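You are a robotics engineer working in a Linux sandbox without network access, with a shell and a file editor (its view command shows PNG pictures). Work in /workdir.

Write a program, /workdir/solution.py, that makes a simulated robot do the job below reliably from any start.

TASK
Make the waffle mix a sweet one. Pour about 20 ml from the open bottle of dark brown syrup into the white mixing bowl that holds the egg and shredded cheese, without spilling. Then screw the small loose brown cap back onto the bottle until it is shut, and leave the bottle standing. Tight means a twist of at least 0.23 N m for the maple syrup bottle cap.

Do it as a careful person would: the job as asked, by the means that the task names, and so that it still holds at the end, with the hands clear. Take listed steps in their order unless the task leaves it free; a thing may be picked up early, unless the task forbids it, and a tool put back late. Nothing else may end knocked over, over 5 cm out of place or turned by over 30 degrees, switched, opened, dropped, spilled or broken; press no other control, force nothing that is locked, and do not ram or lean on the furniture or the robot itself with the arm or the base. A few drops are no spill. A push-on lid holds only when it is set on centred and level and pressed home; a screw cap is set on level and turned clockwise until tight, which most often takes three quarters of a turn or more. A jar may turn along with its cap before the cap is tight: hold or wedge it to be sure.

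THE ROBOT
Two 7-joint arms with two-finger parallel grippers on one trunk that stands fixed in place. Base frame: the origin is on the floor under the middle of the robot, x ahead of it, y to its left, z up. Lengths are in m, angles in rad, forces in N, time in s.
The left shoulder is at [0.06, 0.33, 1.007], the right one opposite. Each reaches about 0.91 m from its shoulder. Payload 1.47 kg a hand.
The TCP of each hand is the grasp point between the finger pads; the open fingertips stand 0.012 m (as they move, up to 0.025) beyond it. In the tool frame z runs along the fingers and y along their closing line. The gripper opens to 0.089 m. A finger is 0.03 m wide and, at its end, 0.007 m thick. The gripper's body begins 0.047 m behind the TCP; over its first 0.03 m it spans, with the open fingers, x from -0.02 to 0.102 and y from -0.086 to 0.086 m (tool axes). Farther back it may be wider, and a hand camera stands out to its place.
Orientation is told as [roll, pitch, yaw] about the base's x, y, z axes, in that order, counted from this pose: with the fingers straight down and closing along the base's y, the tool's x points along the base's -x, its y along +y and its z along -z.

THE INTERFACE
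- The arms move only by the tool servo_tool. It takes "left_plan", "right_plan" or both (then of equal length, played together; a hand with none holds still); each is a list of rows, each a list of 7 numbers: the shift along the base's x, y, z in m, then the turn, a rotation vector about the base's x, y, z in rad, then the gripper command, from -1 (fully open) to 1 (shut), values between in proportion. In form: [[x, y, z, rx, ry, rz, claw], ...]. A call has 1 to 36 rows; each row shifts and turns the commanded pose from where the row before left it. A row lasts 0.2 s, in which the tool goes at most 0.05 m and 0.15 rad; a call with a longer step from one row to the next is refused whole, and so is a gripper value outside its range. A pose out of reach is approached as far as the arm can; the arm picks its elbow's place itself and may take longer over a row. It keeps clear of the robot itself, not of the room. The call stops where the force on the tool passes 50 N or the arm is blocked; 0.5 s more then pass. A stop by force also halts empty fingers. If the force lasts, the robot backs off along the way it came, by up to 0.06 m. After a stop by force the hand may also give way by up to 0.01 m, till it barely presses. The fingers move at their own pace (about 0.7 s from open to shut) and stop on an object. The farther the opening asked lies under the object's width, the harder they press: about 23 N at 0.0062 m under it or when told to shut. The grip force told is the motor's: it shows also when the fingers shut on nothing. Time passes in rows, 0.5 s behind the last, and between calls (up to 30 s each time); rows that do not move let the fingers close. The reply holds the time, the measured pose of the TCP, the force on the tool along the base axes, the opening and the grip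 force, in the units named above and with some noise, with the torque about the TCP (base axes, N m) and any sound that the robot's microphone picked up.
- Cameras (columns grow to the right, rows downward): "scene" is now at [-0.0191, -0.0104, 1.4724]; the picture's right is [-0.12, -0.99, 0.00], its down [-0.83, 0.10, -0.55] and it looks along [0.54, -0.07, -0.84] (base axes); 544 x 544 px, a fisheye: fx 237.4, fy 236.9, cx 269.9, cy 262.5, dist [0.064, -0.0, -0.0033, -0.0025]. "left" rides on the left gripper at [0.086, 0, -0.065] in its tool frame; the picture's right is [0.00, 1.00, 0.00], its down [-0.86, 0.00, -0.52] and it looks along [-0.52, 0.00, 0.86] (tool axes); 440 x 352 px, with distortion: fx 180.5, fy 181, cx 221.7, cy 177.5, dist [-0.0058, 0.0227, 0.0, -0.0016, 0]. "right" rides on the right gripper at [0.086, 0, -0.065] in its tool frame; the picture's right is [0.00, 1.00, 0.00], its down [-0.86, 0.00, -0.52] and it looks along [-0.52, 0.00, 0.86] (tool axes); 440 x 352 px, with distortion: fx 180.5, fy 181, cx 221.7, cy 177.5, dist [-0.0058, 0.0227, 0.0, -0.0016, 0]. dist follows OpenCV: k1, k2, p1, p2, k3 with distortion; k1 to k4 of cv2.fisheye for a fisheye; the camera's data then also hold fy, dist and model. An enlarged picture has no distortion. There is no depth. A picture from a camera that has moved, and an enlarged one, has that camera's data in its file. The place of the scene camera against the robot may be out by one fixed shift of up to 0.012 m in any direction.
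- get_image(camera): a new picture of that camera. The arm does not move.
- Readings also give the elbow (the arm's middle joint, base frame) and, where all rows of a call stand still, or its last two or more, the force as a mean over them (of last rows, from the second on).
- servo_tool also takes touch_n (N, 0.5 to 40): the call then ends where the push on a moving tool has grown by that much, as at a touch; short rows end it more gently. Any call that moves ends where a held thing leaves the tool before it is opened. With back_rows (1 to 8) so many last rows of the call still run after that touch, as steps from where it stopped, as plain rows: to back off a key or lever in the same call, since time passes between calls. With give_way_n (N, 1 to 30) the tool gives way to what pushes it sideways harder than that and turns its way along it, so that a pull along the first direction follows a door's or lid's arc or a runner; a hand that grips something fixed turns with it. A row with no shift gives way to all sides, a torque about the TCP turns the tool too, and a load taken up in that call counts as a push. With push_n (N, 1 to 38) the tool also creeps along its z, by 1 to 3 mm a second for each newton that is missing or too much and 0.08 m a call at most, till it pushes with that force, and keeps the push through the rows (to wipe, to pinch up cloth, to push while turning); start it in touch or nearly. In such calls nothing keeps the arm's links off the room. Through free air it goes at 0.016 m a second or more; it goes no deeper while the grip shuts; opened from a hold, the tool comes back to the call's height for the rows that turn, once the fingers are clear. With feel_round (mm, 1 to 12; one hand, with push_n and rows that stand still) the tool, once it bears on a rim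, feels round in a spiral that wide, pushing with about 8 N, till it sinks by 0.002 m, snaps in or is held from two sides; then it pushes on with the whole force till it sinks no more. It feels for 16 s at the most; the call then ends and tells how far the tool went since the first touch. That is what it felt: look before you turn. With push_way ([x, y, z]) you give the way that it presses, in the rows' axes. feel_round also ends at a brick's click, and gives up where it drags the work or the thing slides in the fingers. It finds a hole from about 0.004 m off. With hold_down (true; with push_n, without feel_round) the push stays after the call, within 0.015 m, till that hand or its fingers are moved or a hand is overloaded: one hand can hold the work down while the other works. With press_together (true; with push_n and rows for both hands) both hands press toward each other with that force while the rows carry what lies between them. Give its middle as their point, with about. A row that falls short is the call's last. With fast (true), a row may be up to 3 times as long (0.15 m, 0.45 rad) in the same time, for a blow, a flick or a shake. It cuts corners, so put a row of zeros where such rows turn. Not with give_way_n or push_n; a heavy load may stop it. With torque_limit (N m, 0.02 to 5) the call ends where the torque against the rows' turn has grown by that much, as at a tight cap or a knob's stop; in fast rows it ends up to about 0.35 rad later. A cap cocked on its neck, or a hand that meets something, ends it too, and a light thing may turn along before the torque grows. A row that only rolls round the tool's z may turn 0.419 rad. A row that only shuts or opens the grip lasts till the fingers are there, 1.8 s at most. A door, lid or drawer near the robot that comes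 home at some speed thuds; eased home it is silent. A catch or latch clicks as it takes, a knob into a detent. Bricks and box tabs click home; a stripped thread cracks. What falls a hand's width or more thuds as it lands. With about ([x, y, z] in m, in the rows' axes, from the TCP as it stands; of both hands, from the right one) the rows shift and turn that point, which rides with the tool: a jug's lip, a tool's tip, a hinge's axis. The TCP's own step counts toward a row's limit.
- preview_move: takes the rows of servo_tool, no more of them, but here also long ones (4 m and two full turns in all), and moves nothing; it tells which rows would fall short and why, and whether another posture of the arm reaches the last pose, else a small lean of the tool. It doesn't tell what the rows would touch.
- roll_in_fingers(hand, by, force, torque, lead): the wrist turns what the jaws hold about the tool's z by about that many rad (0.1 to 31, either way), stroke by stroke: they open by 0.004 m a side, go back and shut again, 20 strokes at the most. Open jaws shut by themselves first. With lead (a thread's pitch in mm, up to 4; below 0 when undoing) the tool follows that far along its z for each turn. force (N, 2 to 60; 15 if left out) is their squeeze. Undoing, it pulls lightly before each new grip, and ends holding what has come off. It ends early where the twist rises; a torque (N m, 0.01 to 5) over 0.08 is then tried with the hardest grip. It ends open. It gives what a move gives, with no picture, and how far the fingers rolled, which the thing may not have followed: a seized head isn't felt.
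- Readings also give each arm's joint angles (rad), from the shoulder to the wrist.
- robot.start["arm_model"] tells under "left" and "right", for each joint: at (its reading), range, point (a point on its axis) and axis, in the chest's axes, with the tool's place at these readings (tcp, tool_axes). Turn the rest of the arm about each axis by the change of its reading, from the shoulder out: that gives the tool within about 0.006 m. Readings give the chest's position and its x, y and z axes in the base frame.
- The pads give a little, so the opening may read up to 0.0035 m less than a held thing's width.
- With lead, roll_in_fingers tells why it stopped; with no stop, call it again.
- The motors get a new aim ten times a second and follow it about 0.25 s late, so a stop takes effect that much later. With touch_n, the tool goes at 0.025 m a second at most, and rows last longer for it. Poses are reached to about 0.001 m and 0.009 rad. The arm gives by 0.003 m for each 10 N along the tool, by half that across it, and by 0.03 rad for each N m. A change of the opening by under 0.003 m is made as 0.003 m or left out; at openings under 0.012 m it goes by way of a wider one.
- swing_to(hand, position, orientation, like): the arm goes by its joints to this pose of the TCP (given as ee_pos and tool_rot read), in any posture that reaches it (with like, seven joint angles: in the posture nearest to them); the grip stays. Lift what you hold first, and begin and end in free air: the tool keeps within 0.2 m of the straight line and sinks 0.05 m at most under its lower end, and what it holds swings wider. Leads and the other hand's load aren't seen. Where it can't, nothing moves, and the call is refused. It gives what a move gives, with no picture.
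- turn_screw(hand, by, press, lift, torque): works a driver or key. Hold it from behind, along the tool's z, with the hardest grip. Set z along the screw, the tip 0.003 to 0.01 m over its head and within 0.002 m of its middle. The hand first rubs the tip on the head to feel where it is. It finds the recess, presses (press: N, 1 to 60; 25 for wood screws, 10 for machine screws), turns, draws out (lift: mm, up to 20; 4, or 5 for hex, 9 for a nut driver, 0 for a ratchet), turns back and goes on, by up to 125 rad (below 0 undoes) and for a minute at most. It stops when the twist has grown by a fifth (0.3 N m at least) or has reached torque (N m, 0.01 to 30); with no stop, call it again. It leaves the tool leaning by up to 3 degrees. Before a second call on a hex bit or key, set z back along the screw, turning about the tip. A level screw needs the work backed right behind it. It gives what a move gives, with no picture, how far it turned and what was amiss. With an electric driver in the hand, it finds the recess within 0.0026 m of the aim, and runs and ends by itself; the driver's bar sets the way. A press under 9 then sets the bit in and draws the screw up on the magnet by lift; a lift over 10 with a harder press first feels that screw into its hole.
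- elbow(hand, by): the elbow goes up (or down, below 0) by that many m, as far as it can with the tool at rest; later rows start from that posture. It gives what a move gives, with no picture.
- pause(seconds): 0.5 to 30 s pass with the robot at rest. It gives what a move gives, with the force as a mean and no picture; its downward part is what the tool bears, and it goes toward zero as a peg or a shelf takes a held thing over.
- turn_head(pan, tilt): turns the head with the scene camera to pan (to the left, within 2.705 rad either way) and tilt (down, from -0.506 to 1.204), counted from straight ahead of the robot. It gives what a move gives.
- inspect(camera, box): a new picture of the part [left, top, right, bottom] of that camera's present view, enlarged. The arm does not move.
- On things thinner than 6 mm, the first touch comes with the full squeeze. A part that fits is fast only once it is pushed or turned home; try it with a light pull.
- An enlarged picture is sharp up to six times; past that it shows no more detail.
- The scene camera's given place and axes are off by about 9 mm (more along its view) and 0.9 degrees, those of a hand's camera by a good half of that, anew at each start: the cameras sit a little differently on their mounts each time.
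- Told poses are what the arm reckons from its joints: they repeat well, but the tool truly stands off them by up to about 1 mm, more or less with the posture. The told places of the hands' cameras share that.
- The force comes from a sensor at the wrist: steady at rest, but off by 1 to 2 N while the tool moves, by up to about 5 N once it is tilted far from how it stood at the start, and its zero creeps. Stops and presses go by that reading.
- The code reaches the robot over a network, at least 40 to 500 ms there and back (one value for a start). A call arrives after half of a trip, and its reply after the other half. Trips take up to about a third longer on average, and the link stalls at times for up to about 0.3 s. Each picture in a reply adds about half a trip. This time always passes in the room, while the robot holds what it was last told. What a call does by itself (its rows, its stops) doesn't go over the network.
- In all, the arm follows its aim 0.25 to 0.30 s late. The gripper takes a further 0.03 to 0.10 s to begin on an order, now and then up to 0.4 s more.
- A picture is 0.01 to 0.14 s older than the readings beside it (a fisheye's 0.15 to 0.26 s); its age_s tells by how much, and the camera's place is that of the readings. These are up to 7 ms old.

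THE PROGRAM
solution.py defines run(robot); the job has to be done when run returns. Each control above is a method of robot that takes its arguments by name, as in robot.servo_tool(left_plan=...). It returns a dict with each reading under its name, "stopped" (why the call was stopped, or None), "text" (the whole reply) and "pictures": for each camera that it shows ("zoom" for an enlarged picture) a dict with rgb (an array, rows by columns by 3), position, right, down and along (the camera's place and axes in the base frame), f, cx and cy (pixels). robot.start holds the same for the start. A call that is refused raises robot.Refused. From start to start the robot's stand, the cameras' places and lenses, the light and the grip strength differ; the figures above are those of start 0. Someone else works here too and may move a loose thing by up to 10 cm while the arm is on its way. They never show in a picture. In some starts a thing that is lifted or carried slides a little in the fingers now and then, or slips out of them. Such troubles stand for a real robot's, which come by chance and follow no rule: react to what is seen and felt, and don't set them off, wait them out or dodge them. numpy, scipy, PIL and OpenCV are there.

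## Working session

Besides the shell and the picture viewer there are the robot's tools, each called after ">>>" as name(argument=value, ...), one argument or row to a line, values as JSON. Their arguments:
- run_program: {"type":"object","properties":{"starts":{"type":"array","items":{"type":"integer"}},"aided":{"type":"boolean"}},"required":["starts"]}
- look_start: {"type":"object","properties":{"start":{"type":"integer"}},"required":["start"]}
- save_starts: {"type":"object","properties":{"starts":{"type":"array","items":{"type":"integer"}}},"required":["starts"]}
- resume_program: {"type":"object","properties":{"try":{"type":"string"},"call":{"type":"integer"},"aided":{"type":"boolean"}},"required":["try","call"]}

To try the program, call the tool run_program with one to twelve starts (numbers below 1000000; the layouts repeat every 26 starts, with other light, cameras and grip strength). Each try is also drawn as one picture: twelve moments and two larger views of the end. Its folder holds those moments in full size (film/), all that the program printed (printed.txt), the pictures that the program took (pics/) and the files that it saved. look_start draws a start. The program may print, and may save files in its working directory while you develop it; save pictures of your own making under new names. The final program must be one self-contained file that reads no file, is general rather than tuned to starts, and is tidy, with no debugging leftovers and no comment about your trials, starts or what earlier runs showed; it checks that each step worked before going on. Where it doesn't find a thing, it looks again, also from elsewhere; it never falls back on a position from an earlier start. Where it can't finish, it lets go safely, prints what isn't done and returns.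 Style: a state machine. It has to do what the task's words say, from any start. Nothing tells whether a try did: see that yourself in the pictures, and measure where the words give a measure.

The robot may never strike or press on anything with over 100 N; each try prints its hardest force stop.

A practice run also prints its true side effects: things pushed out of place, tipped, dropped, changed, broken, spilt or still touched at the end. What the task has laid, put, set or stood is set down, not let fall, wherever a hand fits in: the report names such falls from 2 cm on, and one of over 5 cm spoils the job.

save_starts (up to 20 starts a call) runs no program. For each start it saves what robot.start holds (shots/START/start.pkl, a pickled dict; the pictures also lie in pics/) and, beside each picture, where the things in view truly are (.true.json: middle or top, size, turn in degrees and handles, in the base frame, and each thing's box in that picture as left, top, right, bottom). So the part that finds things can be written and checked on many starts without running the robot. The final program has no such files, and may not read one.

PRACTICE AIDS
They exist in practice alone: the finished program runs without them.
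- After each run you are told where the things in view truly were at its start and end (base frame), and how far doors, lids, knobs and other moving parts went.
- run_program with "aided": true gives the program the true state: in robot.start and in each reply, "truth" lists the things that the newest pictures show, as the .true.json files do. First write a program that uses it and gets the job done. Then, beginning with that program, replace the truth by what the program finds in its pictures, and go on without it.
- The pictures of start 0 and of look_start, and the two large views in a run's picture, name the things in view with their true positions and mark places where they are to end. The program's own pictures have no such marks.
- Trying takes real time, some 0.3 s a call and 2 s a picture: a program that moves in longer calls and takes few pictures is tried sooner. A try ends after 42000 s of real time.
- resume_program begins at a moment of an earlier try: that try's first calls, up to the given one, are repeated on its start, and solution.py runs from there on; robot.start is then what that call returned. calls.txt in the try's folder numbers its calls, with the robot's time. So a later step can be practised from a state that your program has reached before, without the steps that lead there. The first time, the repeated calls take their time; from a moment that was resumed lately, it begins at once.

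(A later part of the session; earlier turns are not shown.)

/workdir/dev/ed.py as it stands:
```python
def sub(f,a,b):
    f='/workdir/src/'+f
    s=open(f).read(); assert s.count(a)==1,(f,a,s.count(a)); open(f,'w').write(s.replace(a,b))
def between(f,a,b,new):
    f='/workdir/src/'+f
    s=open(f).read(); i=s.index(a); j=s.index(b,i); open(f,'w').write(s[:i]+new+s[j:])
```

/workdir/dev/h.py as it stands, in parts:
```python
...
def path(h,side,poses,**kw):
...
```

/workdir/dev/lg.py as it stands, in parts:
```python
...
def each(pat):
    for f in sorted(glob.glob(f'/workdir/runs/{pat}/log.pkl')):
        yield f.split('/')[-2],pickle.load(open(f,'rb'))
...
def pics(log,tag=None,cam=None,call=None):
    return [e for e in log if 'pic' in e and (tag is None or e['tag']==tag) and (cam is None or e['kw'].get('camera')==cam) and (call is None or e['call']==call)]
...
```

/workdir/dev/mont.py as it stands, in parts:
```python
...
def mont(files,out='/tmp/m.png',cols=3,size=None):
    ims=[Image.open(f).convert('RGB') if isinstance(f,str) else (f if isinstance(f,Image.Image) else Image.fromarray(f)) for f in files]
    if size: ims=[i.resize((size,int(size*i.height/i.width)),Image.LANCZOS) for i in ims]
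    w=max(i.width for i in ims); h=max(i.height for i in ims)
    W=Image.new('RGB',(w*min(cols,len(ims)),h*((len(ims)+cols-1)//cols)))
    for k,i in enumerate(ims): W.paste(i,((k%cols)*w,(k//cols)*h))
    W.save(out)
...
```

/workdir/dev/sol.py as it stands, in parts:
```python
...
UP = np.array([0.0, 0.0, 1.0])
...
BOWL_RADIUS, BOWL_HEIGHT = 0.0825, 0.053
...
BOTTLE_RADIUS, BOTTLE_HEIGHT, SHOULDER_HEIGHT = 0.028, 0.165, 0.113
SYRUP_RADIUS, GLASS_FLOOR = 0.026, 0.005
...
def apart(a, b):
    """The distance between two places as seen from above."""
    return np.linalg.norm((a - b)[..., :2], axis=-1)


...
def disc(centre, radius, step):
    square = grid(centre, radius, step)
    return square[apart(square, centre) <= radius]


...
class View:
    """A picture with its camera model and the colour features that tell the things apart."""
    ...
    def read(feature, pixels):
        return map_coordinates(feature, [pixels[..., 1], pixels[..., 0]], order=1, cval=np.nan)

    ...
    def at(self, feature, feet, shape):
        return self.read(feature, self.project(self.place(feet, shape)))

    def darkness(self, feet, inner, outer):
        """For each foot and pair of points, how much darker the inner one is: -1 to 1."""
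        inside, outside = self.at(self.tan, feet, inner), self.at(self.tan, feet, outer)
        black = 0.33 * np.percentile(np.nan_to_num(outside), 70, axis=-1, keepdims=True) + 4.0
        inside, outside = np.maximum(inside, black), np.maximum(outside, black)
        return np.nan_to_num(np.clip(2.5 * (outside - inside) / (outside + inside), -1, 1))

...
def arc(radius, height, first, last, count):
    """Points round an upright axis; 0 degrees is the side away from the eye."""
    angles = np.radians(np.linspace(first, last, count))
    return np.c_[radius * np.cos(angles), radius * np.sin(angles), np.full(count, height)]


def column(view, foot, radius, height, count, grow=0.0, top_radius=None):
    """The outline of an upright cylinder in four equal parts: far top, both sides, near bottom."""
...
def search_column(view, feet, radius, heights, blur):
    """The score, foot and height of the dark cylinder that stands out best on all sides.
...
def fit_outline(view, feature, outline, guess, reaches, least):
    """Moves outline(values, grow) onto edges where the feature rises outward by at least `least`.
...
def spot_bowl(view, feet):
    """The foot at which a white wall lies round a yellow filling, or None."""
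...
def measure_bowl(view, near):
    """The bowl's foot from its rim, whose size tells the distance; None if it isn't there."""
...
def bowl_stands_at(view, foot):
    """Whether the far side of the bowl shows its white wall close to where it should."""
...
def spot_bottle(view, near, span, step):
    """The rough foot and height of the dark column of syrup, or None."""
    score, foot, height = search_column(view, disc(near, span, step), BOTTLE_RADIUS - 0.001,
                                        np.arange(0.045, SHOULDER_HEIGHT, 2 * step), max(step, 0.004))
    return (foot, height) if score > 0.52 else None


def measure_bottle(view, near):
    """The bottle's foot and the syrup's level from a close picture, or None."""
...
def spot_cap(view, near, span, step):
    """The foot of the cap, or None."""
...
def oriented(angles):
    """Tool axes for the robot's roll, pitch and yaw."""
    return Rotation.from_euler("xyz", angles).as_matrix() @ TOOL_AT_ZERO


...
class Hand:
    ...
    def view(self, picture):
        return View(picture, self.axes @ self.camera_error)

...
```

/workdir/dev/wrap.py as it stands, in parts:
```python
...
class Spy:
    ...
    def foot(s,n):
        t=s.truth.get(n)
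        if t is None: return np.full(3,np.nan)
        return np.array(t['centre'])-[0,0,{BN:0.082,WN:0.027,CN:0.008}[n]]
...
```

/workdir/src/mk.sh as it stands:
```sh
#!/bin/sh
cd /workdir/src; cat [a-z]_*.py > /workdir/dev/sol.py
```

View /tmp/m.png

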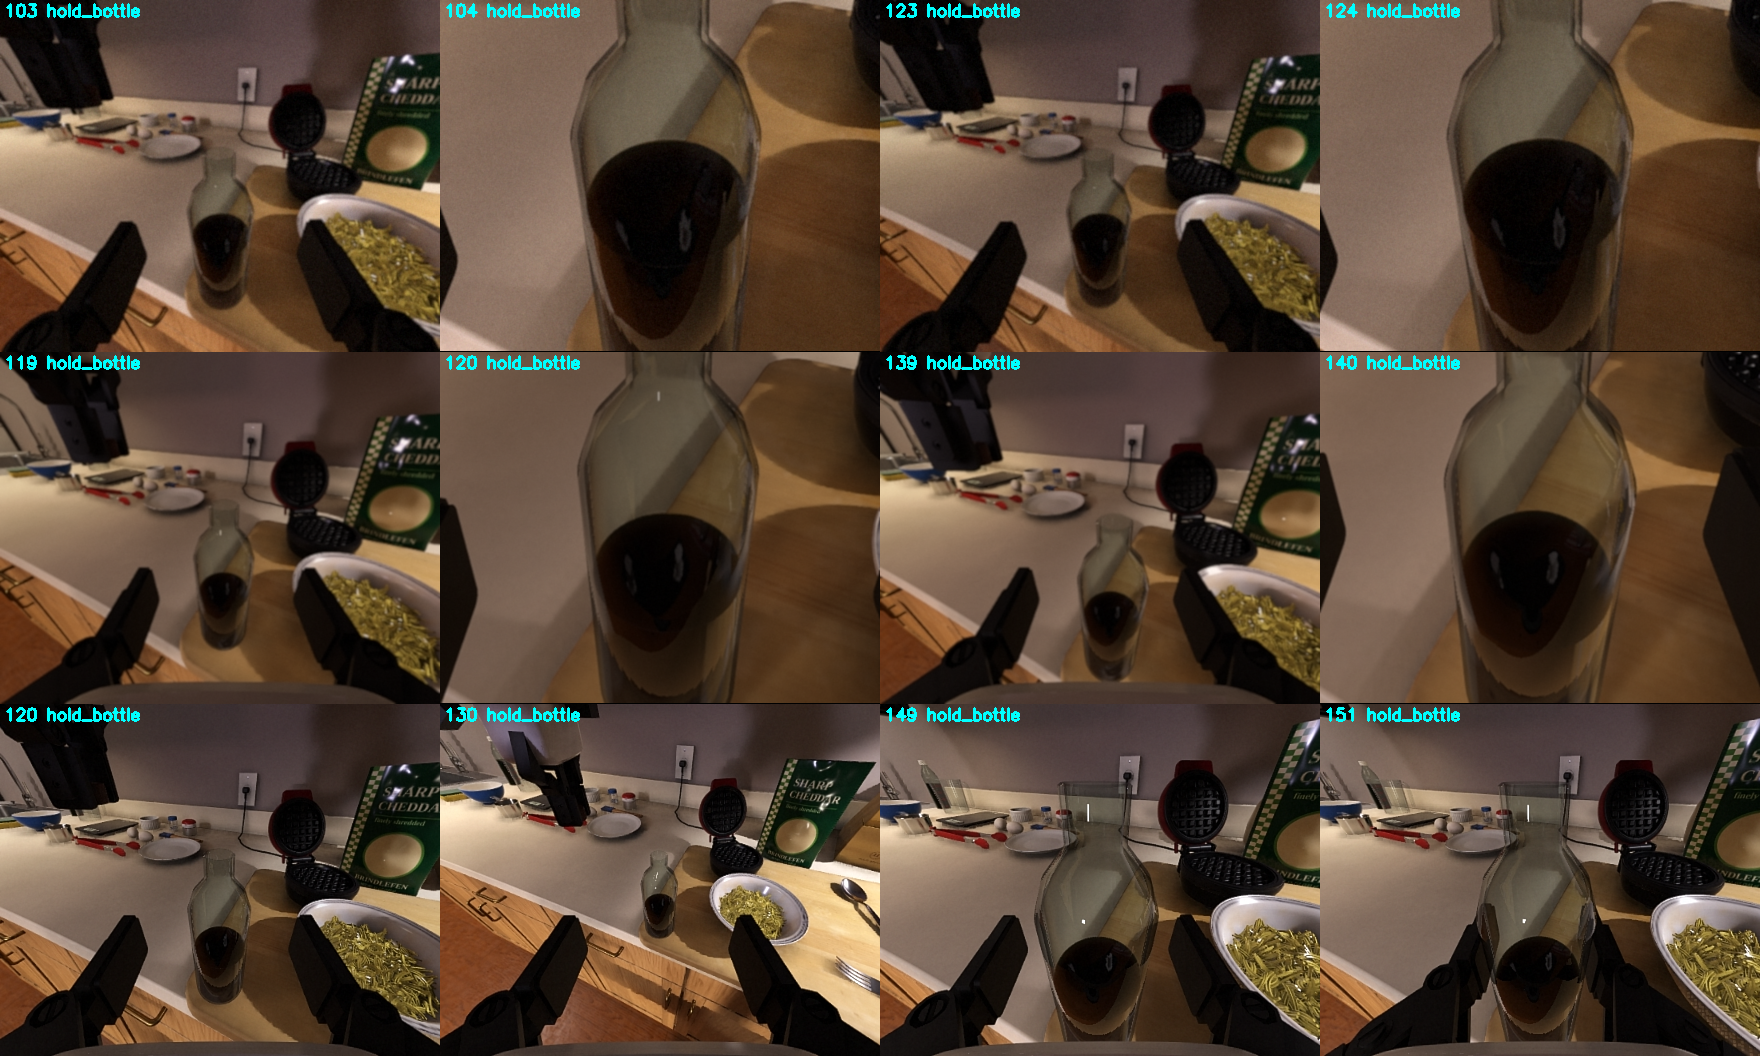

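```bash
cd /workdir/dev && cat > t13.py <<'E'
from sol import *; from lg import *
import re,sys
np.set_printoptions(precision=2,suppress=True,linewidth=200)
def score(view,feet,level,blur):
    inner,outer=(column(view,feet.mean(0),BOTTLE_RADIUS-0.001,level-GLASS_FLOOR,6,g) for g in(-blur,blur))
    d=view.darkness(feet,inner,outer); parts=d.reshape(len(feet),4,6).mean(2)
    return (d.mean(1)+np.percentile(d,15,axis=1))/2, d.mean(1), parts
for k,log in each('019*'):
    txt=open(f'/workdir/runs/{k}/printed.txt').read()
    lv=float(re.findall(r'gauge level ([\d.]+)',txt)[-1])/1000
    ce=np.array(re.findall(r'cal R \[(.*?)\]',txt)[0].split(),float)/1000
    last=None; res={}
    for i,e in enumerate(log):
        if 'right_ee_pos' in e['read']: last=e['read']
        if e['call']=='get_image' and e['cam']=='right' and e['tag'] in('bring_bottle','hold_bottle','return_bottle') and last['right_opening']>0.08:
            v=View(e['pic'],oriented(last['right_tool_rot'])@ce); T=foot(e,BN)
            if v.eye[2]-T[2]<0.2: continue
            kind='far' if v.eye[2]-T[2]>0.27 else 'near'
            feet=disc(T+GLASS_FLOOR*UP+[0.002,0.002,0],0.13,0.005); n=apart(feet,T)<0.012; d=apart(feet,T)
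            s,m,p=score(v,feet,lv,0.005)
            j=np.argmax(np.where(n,m,-9))
            f=lambda a,lo,hi: a[(d>lo)&(d<hi)].max()
            res.setdefault((e['tag'],kind,T[1]>0.1),[]).append([s[n].max(),f(s,0.03,0.13),m[n].max(),f(m,0.03,0.05),f(m,0.03,0.09),f(m,0.03,0.13),*p[j],apart(feet[np.argmax(np.where(d<0.05,m,-9))],T)*1000])
    for kk,a in res.items():
        a=np.array(a); lo,hi=a.min(0),a.max(0)
        print(k[4:],kk,len(a),'s',lo[0].round(2),hi[1].round(2),'m',lo[2].round(2),hi[3:6],'parts',lo[6:10],'err',hi[10].round())
E
python t13.py
```

```text
start13 ('bring_bottle', 'near', np.False_) 1 s 0.79 0.19 m 0.85 [0.4 0.4 0.4] parts [0.64 0.92 0.98 0.86] err 3.0
start13 ('hold_bottle', 'near', np.True_) 10 s 0.53 0.22 m 0.71 [0.46 0.46 0.46] parts [0.79 0.81 0.26 0.84] err 4.0
start13 ('hold_bottle', 'far', np.True_) 3 s 0.59 0.21 m 0.77 [0.45 0.45 0.45] parts [0.94 0.87 0.36 0.87] err 4.0
start13 ('return_bottle', 'near', np.False_) 1 s 0.81 0.19 m 0.88 [0.35 0.35 0.39] parts [0.84 0.9  0.83 0.95] err 7.0
start14 ('bring_bottle', 'near', np.False_) 1 s 0.85 0.21 m 0.92 [0.38 0.38 0.41] parts [0.97 0.88 0.97 0.87] err 3.0
start14 ('hold_bottle', 'near', np.True_) 3 s 0.54 0.26 m 0.72 [0.42 0.42 0.52] parts [0.86 0.78 0.19 0.92] err 4.0
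start14 ('hold_bottle', 'far', np.True_) 2 s 0.55 0.23 m 0.74 [0.42 0.42 0.42] parts [0.89 0.88 0.25 0.92] err 7.0
start14 ('return_bottle', 'near', np.False_) 1 s 0.81 0.22 m 0.91 [0.41 0.41 0.44] parts [0.96 0.84 0.97 0.86] err 3.0
start25 ('bring_bottle', 'near', np.False_) 1 s 0.79 0.25 m 0.87 [0.54 0.54 0.54] parts [0.78 0.84 0.97 0.88] err 4.0
start25 ('hold_bottle', 'near', np.True_) 57 s 0.4 0.21 m 0.68 [0.39 0.39 0.42] parts [0.76 0.8  0.28 0.66] err 3.0
start25 ('hold_bottle', 'far', np.True_) 18 s 0.55 0.22 m 0.75 [0.44 0.44 0.44] parts [0.84 0.74 0.16 0.95] err 4.0
start29 ('bring_bottle', 'near', np.False_) 3 s 0.79 0.21 m 0.91 [0.45 0.45 0.45] parts [0.99 0.82 0.98 0.84] err 4.0
start29 ('bring_bottle', 'far', np.False_) 2 s 0.88 0.18 m 0.93 [0.39 0.39 0.39] parts [0.98 0.89 1.   0.86] err 4.0
start29 ('hold_bottle', 'near', np.True_) 18 s 0.47 0.25 m 0.72 [0.43 0.43 0.5 ] parts [0.82 0.9  0.26 0.81] err 3.0
start29 ('hold_bottle', 'far', np.True_) 6 s 0.51 0.23 m 0.75 [0.47 0.47 0.47] parts [0.88 0.86 0.29 0.9 ] err 3.0
start29 ('return_bottle', 'far', np.True_) 11 s 0.54 0.22 m 0.75 [0.44 0.44 0.44] parts [0.94 0.86 0.23 0.9 ] err 4.0
start29 ('return_bottle', 'near', np.True_) 24 s 0.49 0.23 m 0.7 [0.4  0.4  0.45] parts [0.85 0.79 0.28 0.75] err 3.0
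```

```bash
cd /workdir/dev && cat > /tmp/a.py <<'E'
import sys,re; sys.path.insert(0,'/workdir/dev')
from sol import *; from lg import *; from mont import *
np.set_printoptions(precision=1,suppress=True,linewidth=200)
ims=[]
for k,log in each('01[6-9]*'):
    e=pics(log,'calibrate','right','get_image')[-1]; W=foot(e,WN); v=View(e['pic'])
    b=measure_bowl(v,W)
    ray=b+BOWL_HEIGHT*UP-v.eye; B=pics(log,'calibrate','right','inspect')[-1]; m=measure_bottle(View(B['pic']),foot(B,BN))
    off=m[0]-foot(B,BN)
    c=b+ray*(m[0][2]-b[2])/ray[2]
    print(k,(b-W-off)*1000,(c-W-off)*1000)
    if k=='019_start25': ims.append(lab(e))
for k in ('019_start29','019_start13'):
    log=one(k)
    for e in log:
        if e['tag']=='seat_cap' and e['call']=='servo_tool':
            r=e['read']; print(e['n'],r['left_ee_pos'],r['left_force'],r['left_opening'],r['left_finger_force'],r['stopped'],[l for l in r['text'].split('\n') if not re.match('(left|right|chest|head|time|stopped)',l)])
    ims+=[lab(e) for e in pics(log,'seat_cap')]+[lab(pics(log,'fetch_cap')[-1])]
mont(ims,cols=4,size=440)
E
python /tmp/a.py
```

```text
016_start13 [-0.6 -1.7 -0.6] [-0.7 -2.5  0. ]
016_start16 [-0.2 -3.   2.2] [0.4 0.1 0. ]
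016_start17 [-0.7 -4.4  2.5] [-0.  -0.8  0. ]
016_start18 [-0.7 -5.   1.1] [-0.3 -3.5  0. ]
016_start19 [-0.2 -5.9  1.7] [ 0.3 -3.5  0. ]
016_start20 [ 0.7 -1.7  0.5] [ 0.9 -1.   0. ]
017_start21 [-1.7 -2.2  1.4] [-1.2 -0.2  0. ]
017_start22 [-0.2 -5.3  1.4] [ 0.3 -3.3  0. ]
017_start23 [ 0.3 -6.2  4.2] [ 1.6 -0.1  0. ]
017_start24 [-1.2 -1.3 -0.1] [-1.2 -1.4  0. ]
017_start25 [  0.5 -11.4   4.3] [ 1.9 -5.6  0. ]
017_start26 [ 0.6 -0.4 -0.6] [ 0.4 -1.3  0. ]
017_start27 [ 0.3 -8.1  4.7] [ 1.7 -1.3  0. ]
017_start28 [-1.  -2.  -0.1] [-1.  -2.2  0. ]
018_start22 [-0.1 -4.5  0.9] [ 0.2 -3.2  0. ]
018_start27 [ 0.3 -8.8  5.3] [ 1.9 -1.3  0. ]
019_start13 [-0.6 -1.7 -0.6] [-0.8 -2.5  0. ]
019_start14 [ 0.3 -1.4  1.3] [0.7 0.4 0. ]
019_start25 [  0.6 -11.9   4.5] [ 2.2 -5.8  0. ]
019_start29 [ 0.3 -4.1  1.9] [ 0.9 -1.2  0. ]
241 [0.6319, 0.2131, 1.1406] [0.0, 0.4, -0.9] 0.0277 22.0 None []
242 [0.6327, 0.2129, 1.1239] [0.0, 0.5, -0.1] 0.0277 22.3 stopped in row 12 (left hand): the force on the tool changed by as much as was asked; the commanded pose now lies on the row's line, as far along as the tool got []
243 [0.6326, 0.213, 1.1268] [0.1, 0.5, -0.8] 0.0277 21.3 None []
244 [0.6383, 0.2152, 1.1288] [-0.3, 0.3, -1.1] 0.0277 21.9 None []
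245 [0.6388, 0.2151, 1.1148] [0.1, 0.5, -1.0] 0.0277 21.4 stopped in row 10 (left hand): the force on the tool changed by as much as was asked; the commanded pose now lies on the row's line, as far along as the tool got []
143 [0.5875, 0.155, 1.1425] [-0.1, 0.2, -0.2] 0.0285 28.4 None []
144 [0.5878, 0.1548, 1.1262] [-0.2, -0.3, 0.3] 0.0285 28.1 stopped in row 11 (left hand): the force on the tool changed by as much as was asked; the commanded pose now lies on the row's line, as far along as the tool got []
145 [0.5874, 0.1553, 1.1296] [-0.2, 0.1, 0.1] 0.0285 28.1 None []
146 [0.5937, 0.1589, 1.131] [-0.1, -0.2, 0.5] 0.0285 27.6 None []
147 [0.5936, 0.1582, 1.1262] [0.1, 0.1, 0.1] 0.0285 27.7 stopped in row 5 (left hand): the force on the tool changed by as much as was asked; the commanded pose now lies on the row's line, as far along as the tool got []
148 [0.5949, 0.1578, 1.1163] [-0.2, -0.7, 0.6] 0.0285 27.7 stopped in row 5 (left hand): it sank and bears again, or is held from two sides; the commanded pose is now the measured one ['the left tool went since the first touch: [0.0012, -0.0005, -0.0099]']
```

View /tmp/m.png

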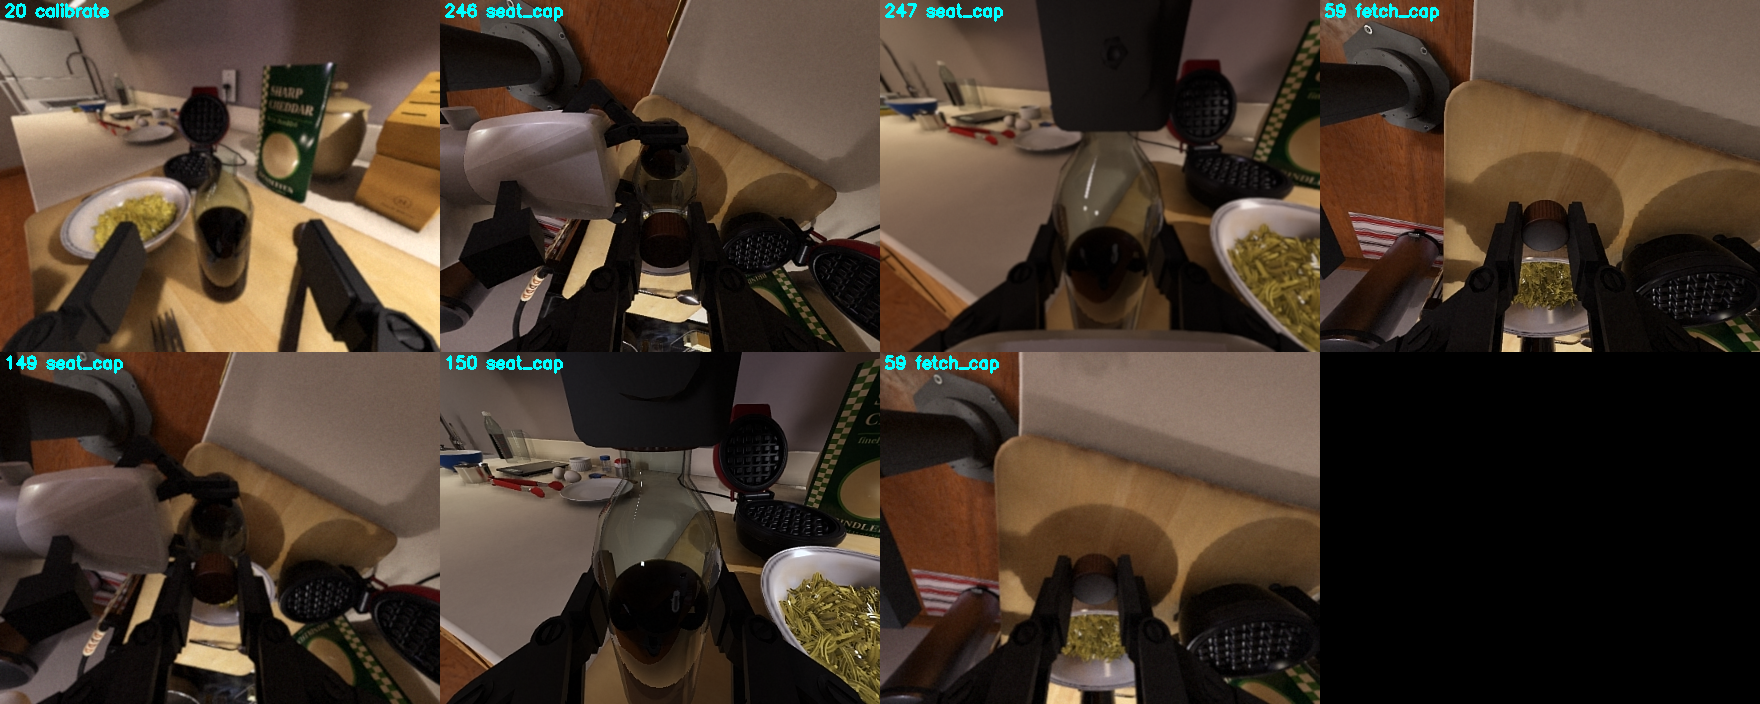

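```bash
cd /workdir/dev && python - <<'E'
from ed import *
f='b_vision.py'
between(f,'def measure_bowl(','def bowl_stands_at(','''def measure_bowl(view, near, height_known):
    """The bowl's foot from its rim, whose size tells the distance; None if it isn't there."""
    foot = spot_bowl(view, disc(near, 0.04, 0.004))
    if foot is None:
        return None

    def outline(values, grow):
        return view.place(values, arc(BOWL_RADIUS + grow, BOWL_HEIGHT, -125, 125, 100))

    foot, on_edge = fit_outline(view, view.yellow, outline, foot, (10, 5, 2, 2), 0.06)
    if height_known:
        sight = foot + BOWL_HEIGHT * UP - view.eye
        foot = foot + sight * (near[2] - foot[2]) / sight[2]
    return foot if on_edge.mean() > 0.45 else None


''')
between(f,'def spot_bottle(','def spot_cap(','''def spot_bottle(view, near, span, step, levels):
    """The rough foot and level of a dark column of syrup that ends between the two levels, or None."""
    heights = np.arange(levels[1], levels[0] - 1e-6, -2 * step) - GLASS_FLOOR
    score, floor, height = search_column(view, disc(near + GLASS_FLOOR * UP, span, step),
                                         BOTTLE_RADIUS - 0.001, heights, max(step, 0.004))
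    return (floor - GLASS_FLOOR * UP, height + GLASS_FLOOR) if score > 0.33 else None


def measure_bottle(view, near, levels):
    """The bottle's foot and the syrup's level from the whole outline in a close picture, or None."""
    spotted = spot_bottle(view, near, 0.02, 0.0025, levels)
    if spotted is None:
        return None
    foot, level = spotted

    def outline(values, grow):
        shape = column(view, values[:3], BOTTLE_RADIUS, values[3] - GLASS_FLOOR, 32, grow, SYRUP_RADIUS)
        shape[:, 1] += values[4] * shape[:, 2] / SHOULDER_HEIGHT
        return view.place(values[:3] + GLASS_FLOOR * UP, shape)

    ground = np.nanmedian(view.at(view.tan, foot, arc(0.04, 0.0, 100, 260, 20)))
    values, on_edge = fit_outline(view, view.tan, outline, [*foot, level, 0.0], (5, 3, 1.5, 1.2), 0.05 * ground)
    if on_edge.reshape(4, -1).mean(1).min() < 0.3 or on_edge.mean() < 0.65:
        return None
    return values[:3], values[3]


def track_bottle(view, near, level):
    """The bottle's foot from the far edge of syrup whose level is known, or None."""
    def outline(values, grow):
        return view.place(np.r_[values, near[2]], arc(SYRUP_RADIUS + grow, level + grow / 2, -72, 72, 48))

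    behind = np.nanmedian(view.at(view.tan, near, arc(0.04, level, -60, 60, 20)))
    place, on_edge = fit_outline(view, view.tan, outline, near[:2], (7, 3, 1.2), 0.1 * behind)
    return np.r_[place, near[2]] if on_edge.mean() > 0.65 else None


''')
E
../src/mk.sh; cat > t14.py <<'E'
from sol import *; from lg import *
import re,sys,time
np.set_printoptions(precision=1,suppress=True,linewidth=200)
for k,log in each(sys.argv[1]):
    txt=open(f'/workdir/runs/{k}/printed.txt').read()
    lv=float(re.findall(r'gauge level ([\d.]+)',txt)[-1])/1000
    ce=np.array(re.findall(r'cal R \[(.*?)\]',txt)[0].split(),float)/1000
    gz=float(re.findall(r'gauge level.*\[(.*?)\]',txt)[-1].split()[2])/1000
    last=None; res={}
    for i,e in enumerate(log):
        if 'right_ee_pos' in e['read']: last=e['read']
        if e['call']=='inspect' and e['kw']['camera']=='right' and e['tag'] in('bring_bottle','hold_bottle','return_bottle'):
            sh=oriented(last['right_tool_rot'])@ce; v=View(e['pic'],sh); w=View(log[i-1]['pic'],sh); T=foot(e,BN)
            kind='far' if v.eye[2]-T[2]>0.27 else 'near'
            sp=spot_bottle(w,T+[0.012,-0.008,gz],0.03,0.005,(lv,lv))
            t=sp and track_bottle(v,sp[0],lv)
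            m=sp and measure_bottle(v,sp[0],(lv-0.007,lv+0.009))
            res.setdefault((e['tag'],kind,bool(T[1]>0.1)),[]).append([*(np.full(2,np.nan) if t is None else (t-T)[:2]*1000),np.nan if m is None else (m[1]-lv)*1000])
    for kk,a in res.items():
        a=np.array(a); print(k[4:],kk,len(a),'fail',np.isnan(a).sum(0)[1:],np.nanmin(a,0),np.nanmax(a,0))
E
python -W ignore t14.py '019*'
```

```text
start13 ('bring_bottle', 'near', False) 1 fail [0 0] [-0.2  2.3 -0. ] [-0.2  2.3 -0. ]
start13 ('hold_bottle', 'near', True) 10 fail [0 9] [-0.5  2.1 -0.3] [ 0.3  2.4 -0.3]
start13 ('hold_bottle', 'far', True) 3 fail [0 0] [-0.4  2.  -0.2] [-0.1  2.3 -0.2]
start13 ('return_bottle', 'near', False) 1 fail [0 0] [-0.8  2.6  0.1] [-0.8  2.6  0.1]
start14 ('bring_bottle', 'near', False) 1 fail [0 0] [ 0.9  0.7 -0. ] [ 0.9  0.7 -0. ]
start14 ('hold_bottle', 'far', True) 2 fail [0 0] [ 1.7  1.  -0.1] [ 1.8  1.1 -0.1]
start14 ('hold_bottle', 'near', True) 1 fail [0 0] [ 1.2  0.6 -0.2] [ 1.2  0.6 -0.2]
start14 ('return_bottle', 'near', False) 1 fail [0 0] [ 0.2  0.6 -0.1] [ 0.2  0.6 -0.1]
start25 ('bring_bottle', 'near', False) 1 fail [0 0] [0.7 0.9 0. ] [0.7 0.9 0. ]
start25 ('hold_bottle', 'near', True) 57 fail [ 0 53] [ 0.3 -0.7 -0.9] [ 1.1  0.2 -0.4]
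start25 ('hold_bottle', 'far', True) 18 fail [0 0] [ 0.9 -1.3 -0.7] [ 1.7 -0.8  8.9]
start29 ('bring_bottle', 'near', False) 3 fail [0 0] [-2.3  0.8  0.1] [-1.7  1.1  0.1]
start29 ('bring_bottle', 'far', False) 2 fail [0 0] [-2.9  0.  -0.2] [-2.6  0.2 -0. ]
start29 ('hold_bottle', 'near', True) 17 fail [0 9] [-1.5  0.5 -5.5] [-1.   1.1 -0.2]
start29 ('hold_bottle', 'far', True) 6 fail [0 1] [-1.7 -0.4 -0.2] [-1.5  0.  -0.1]
start29 ('return_bottle', 'far', True) 11 fail [0 0] [-2.2 -1.2 -0.5] [-1.6 -0.4 -0.3]
start29 ('return_bottle', 'near', True) 20 fail [0 9] [-1.8 -0.1 -0.5] [-0.9  0.5  0.2]
```

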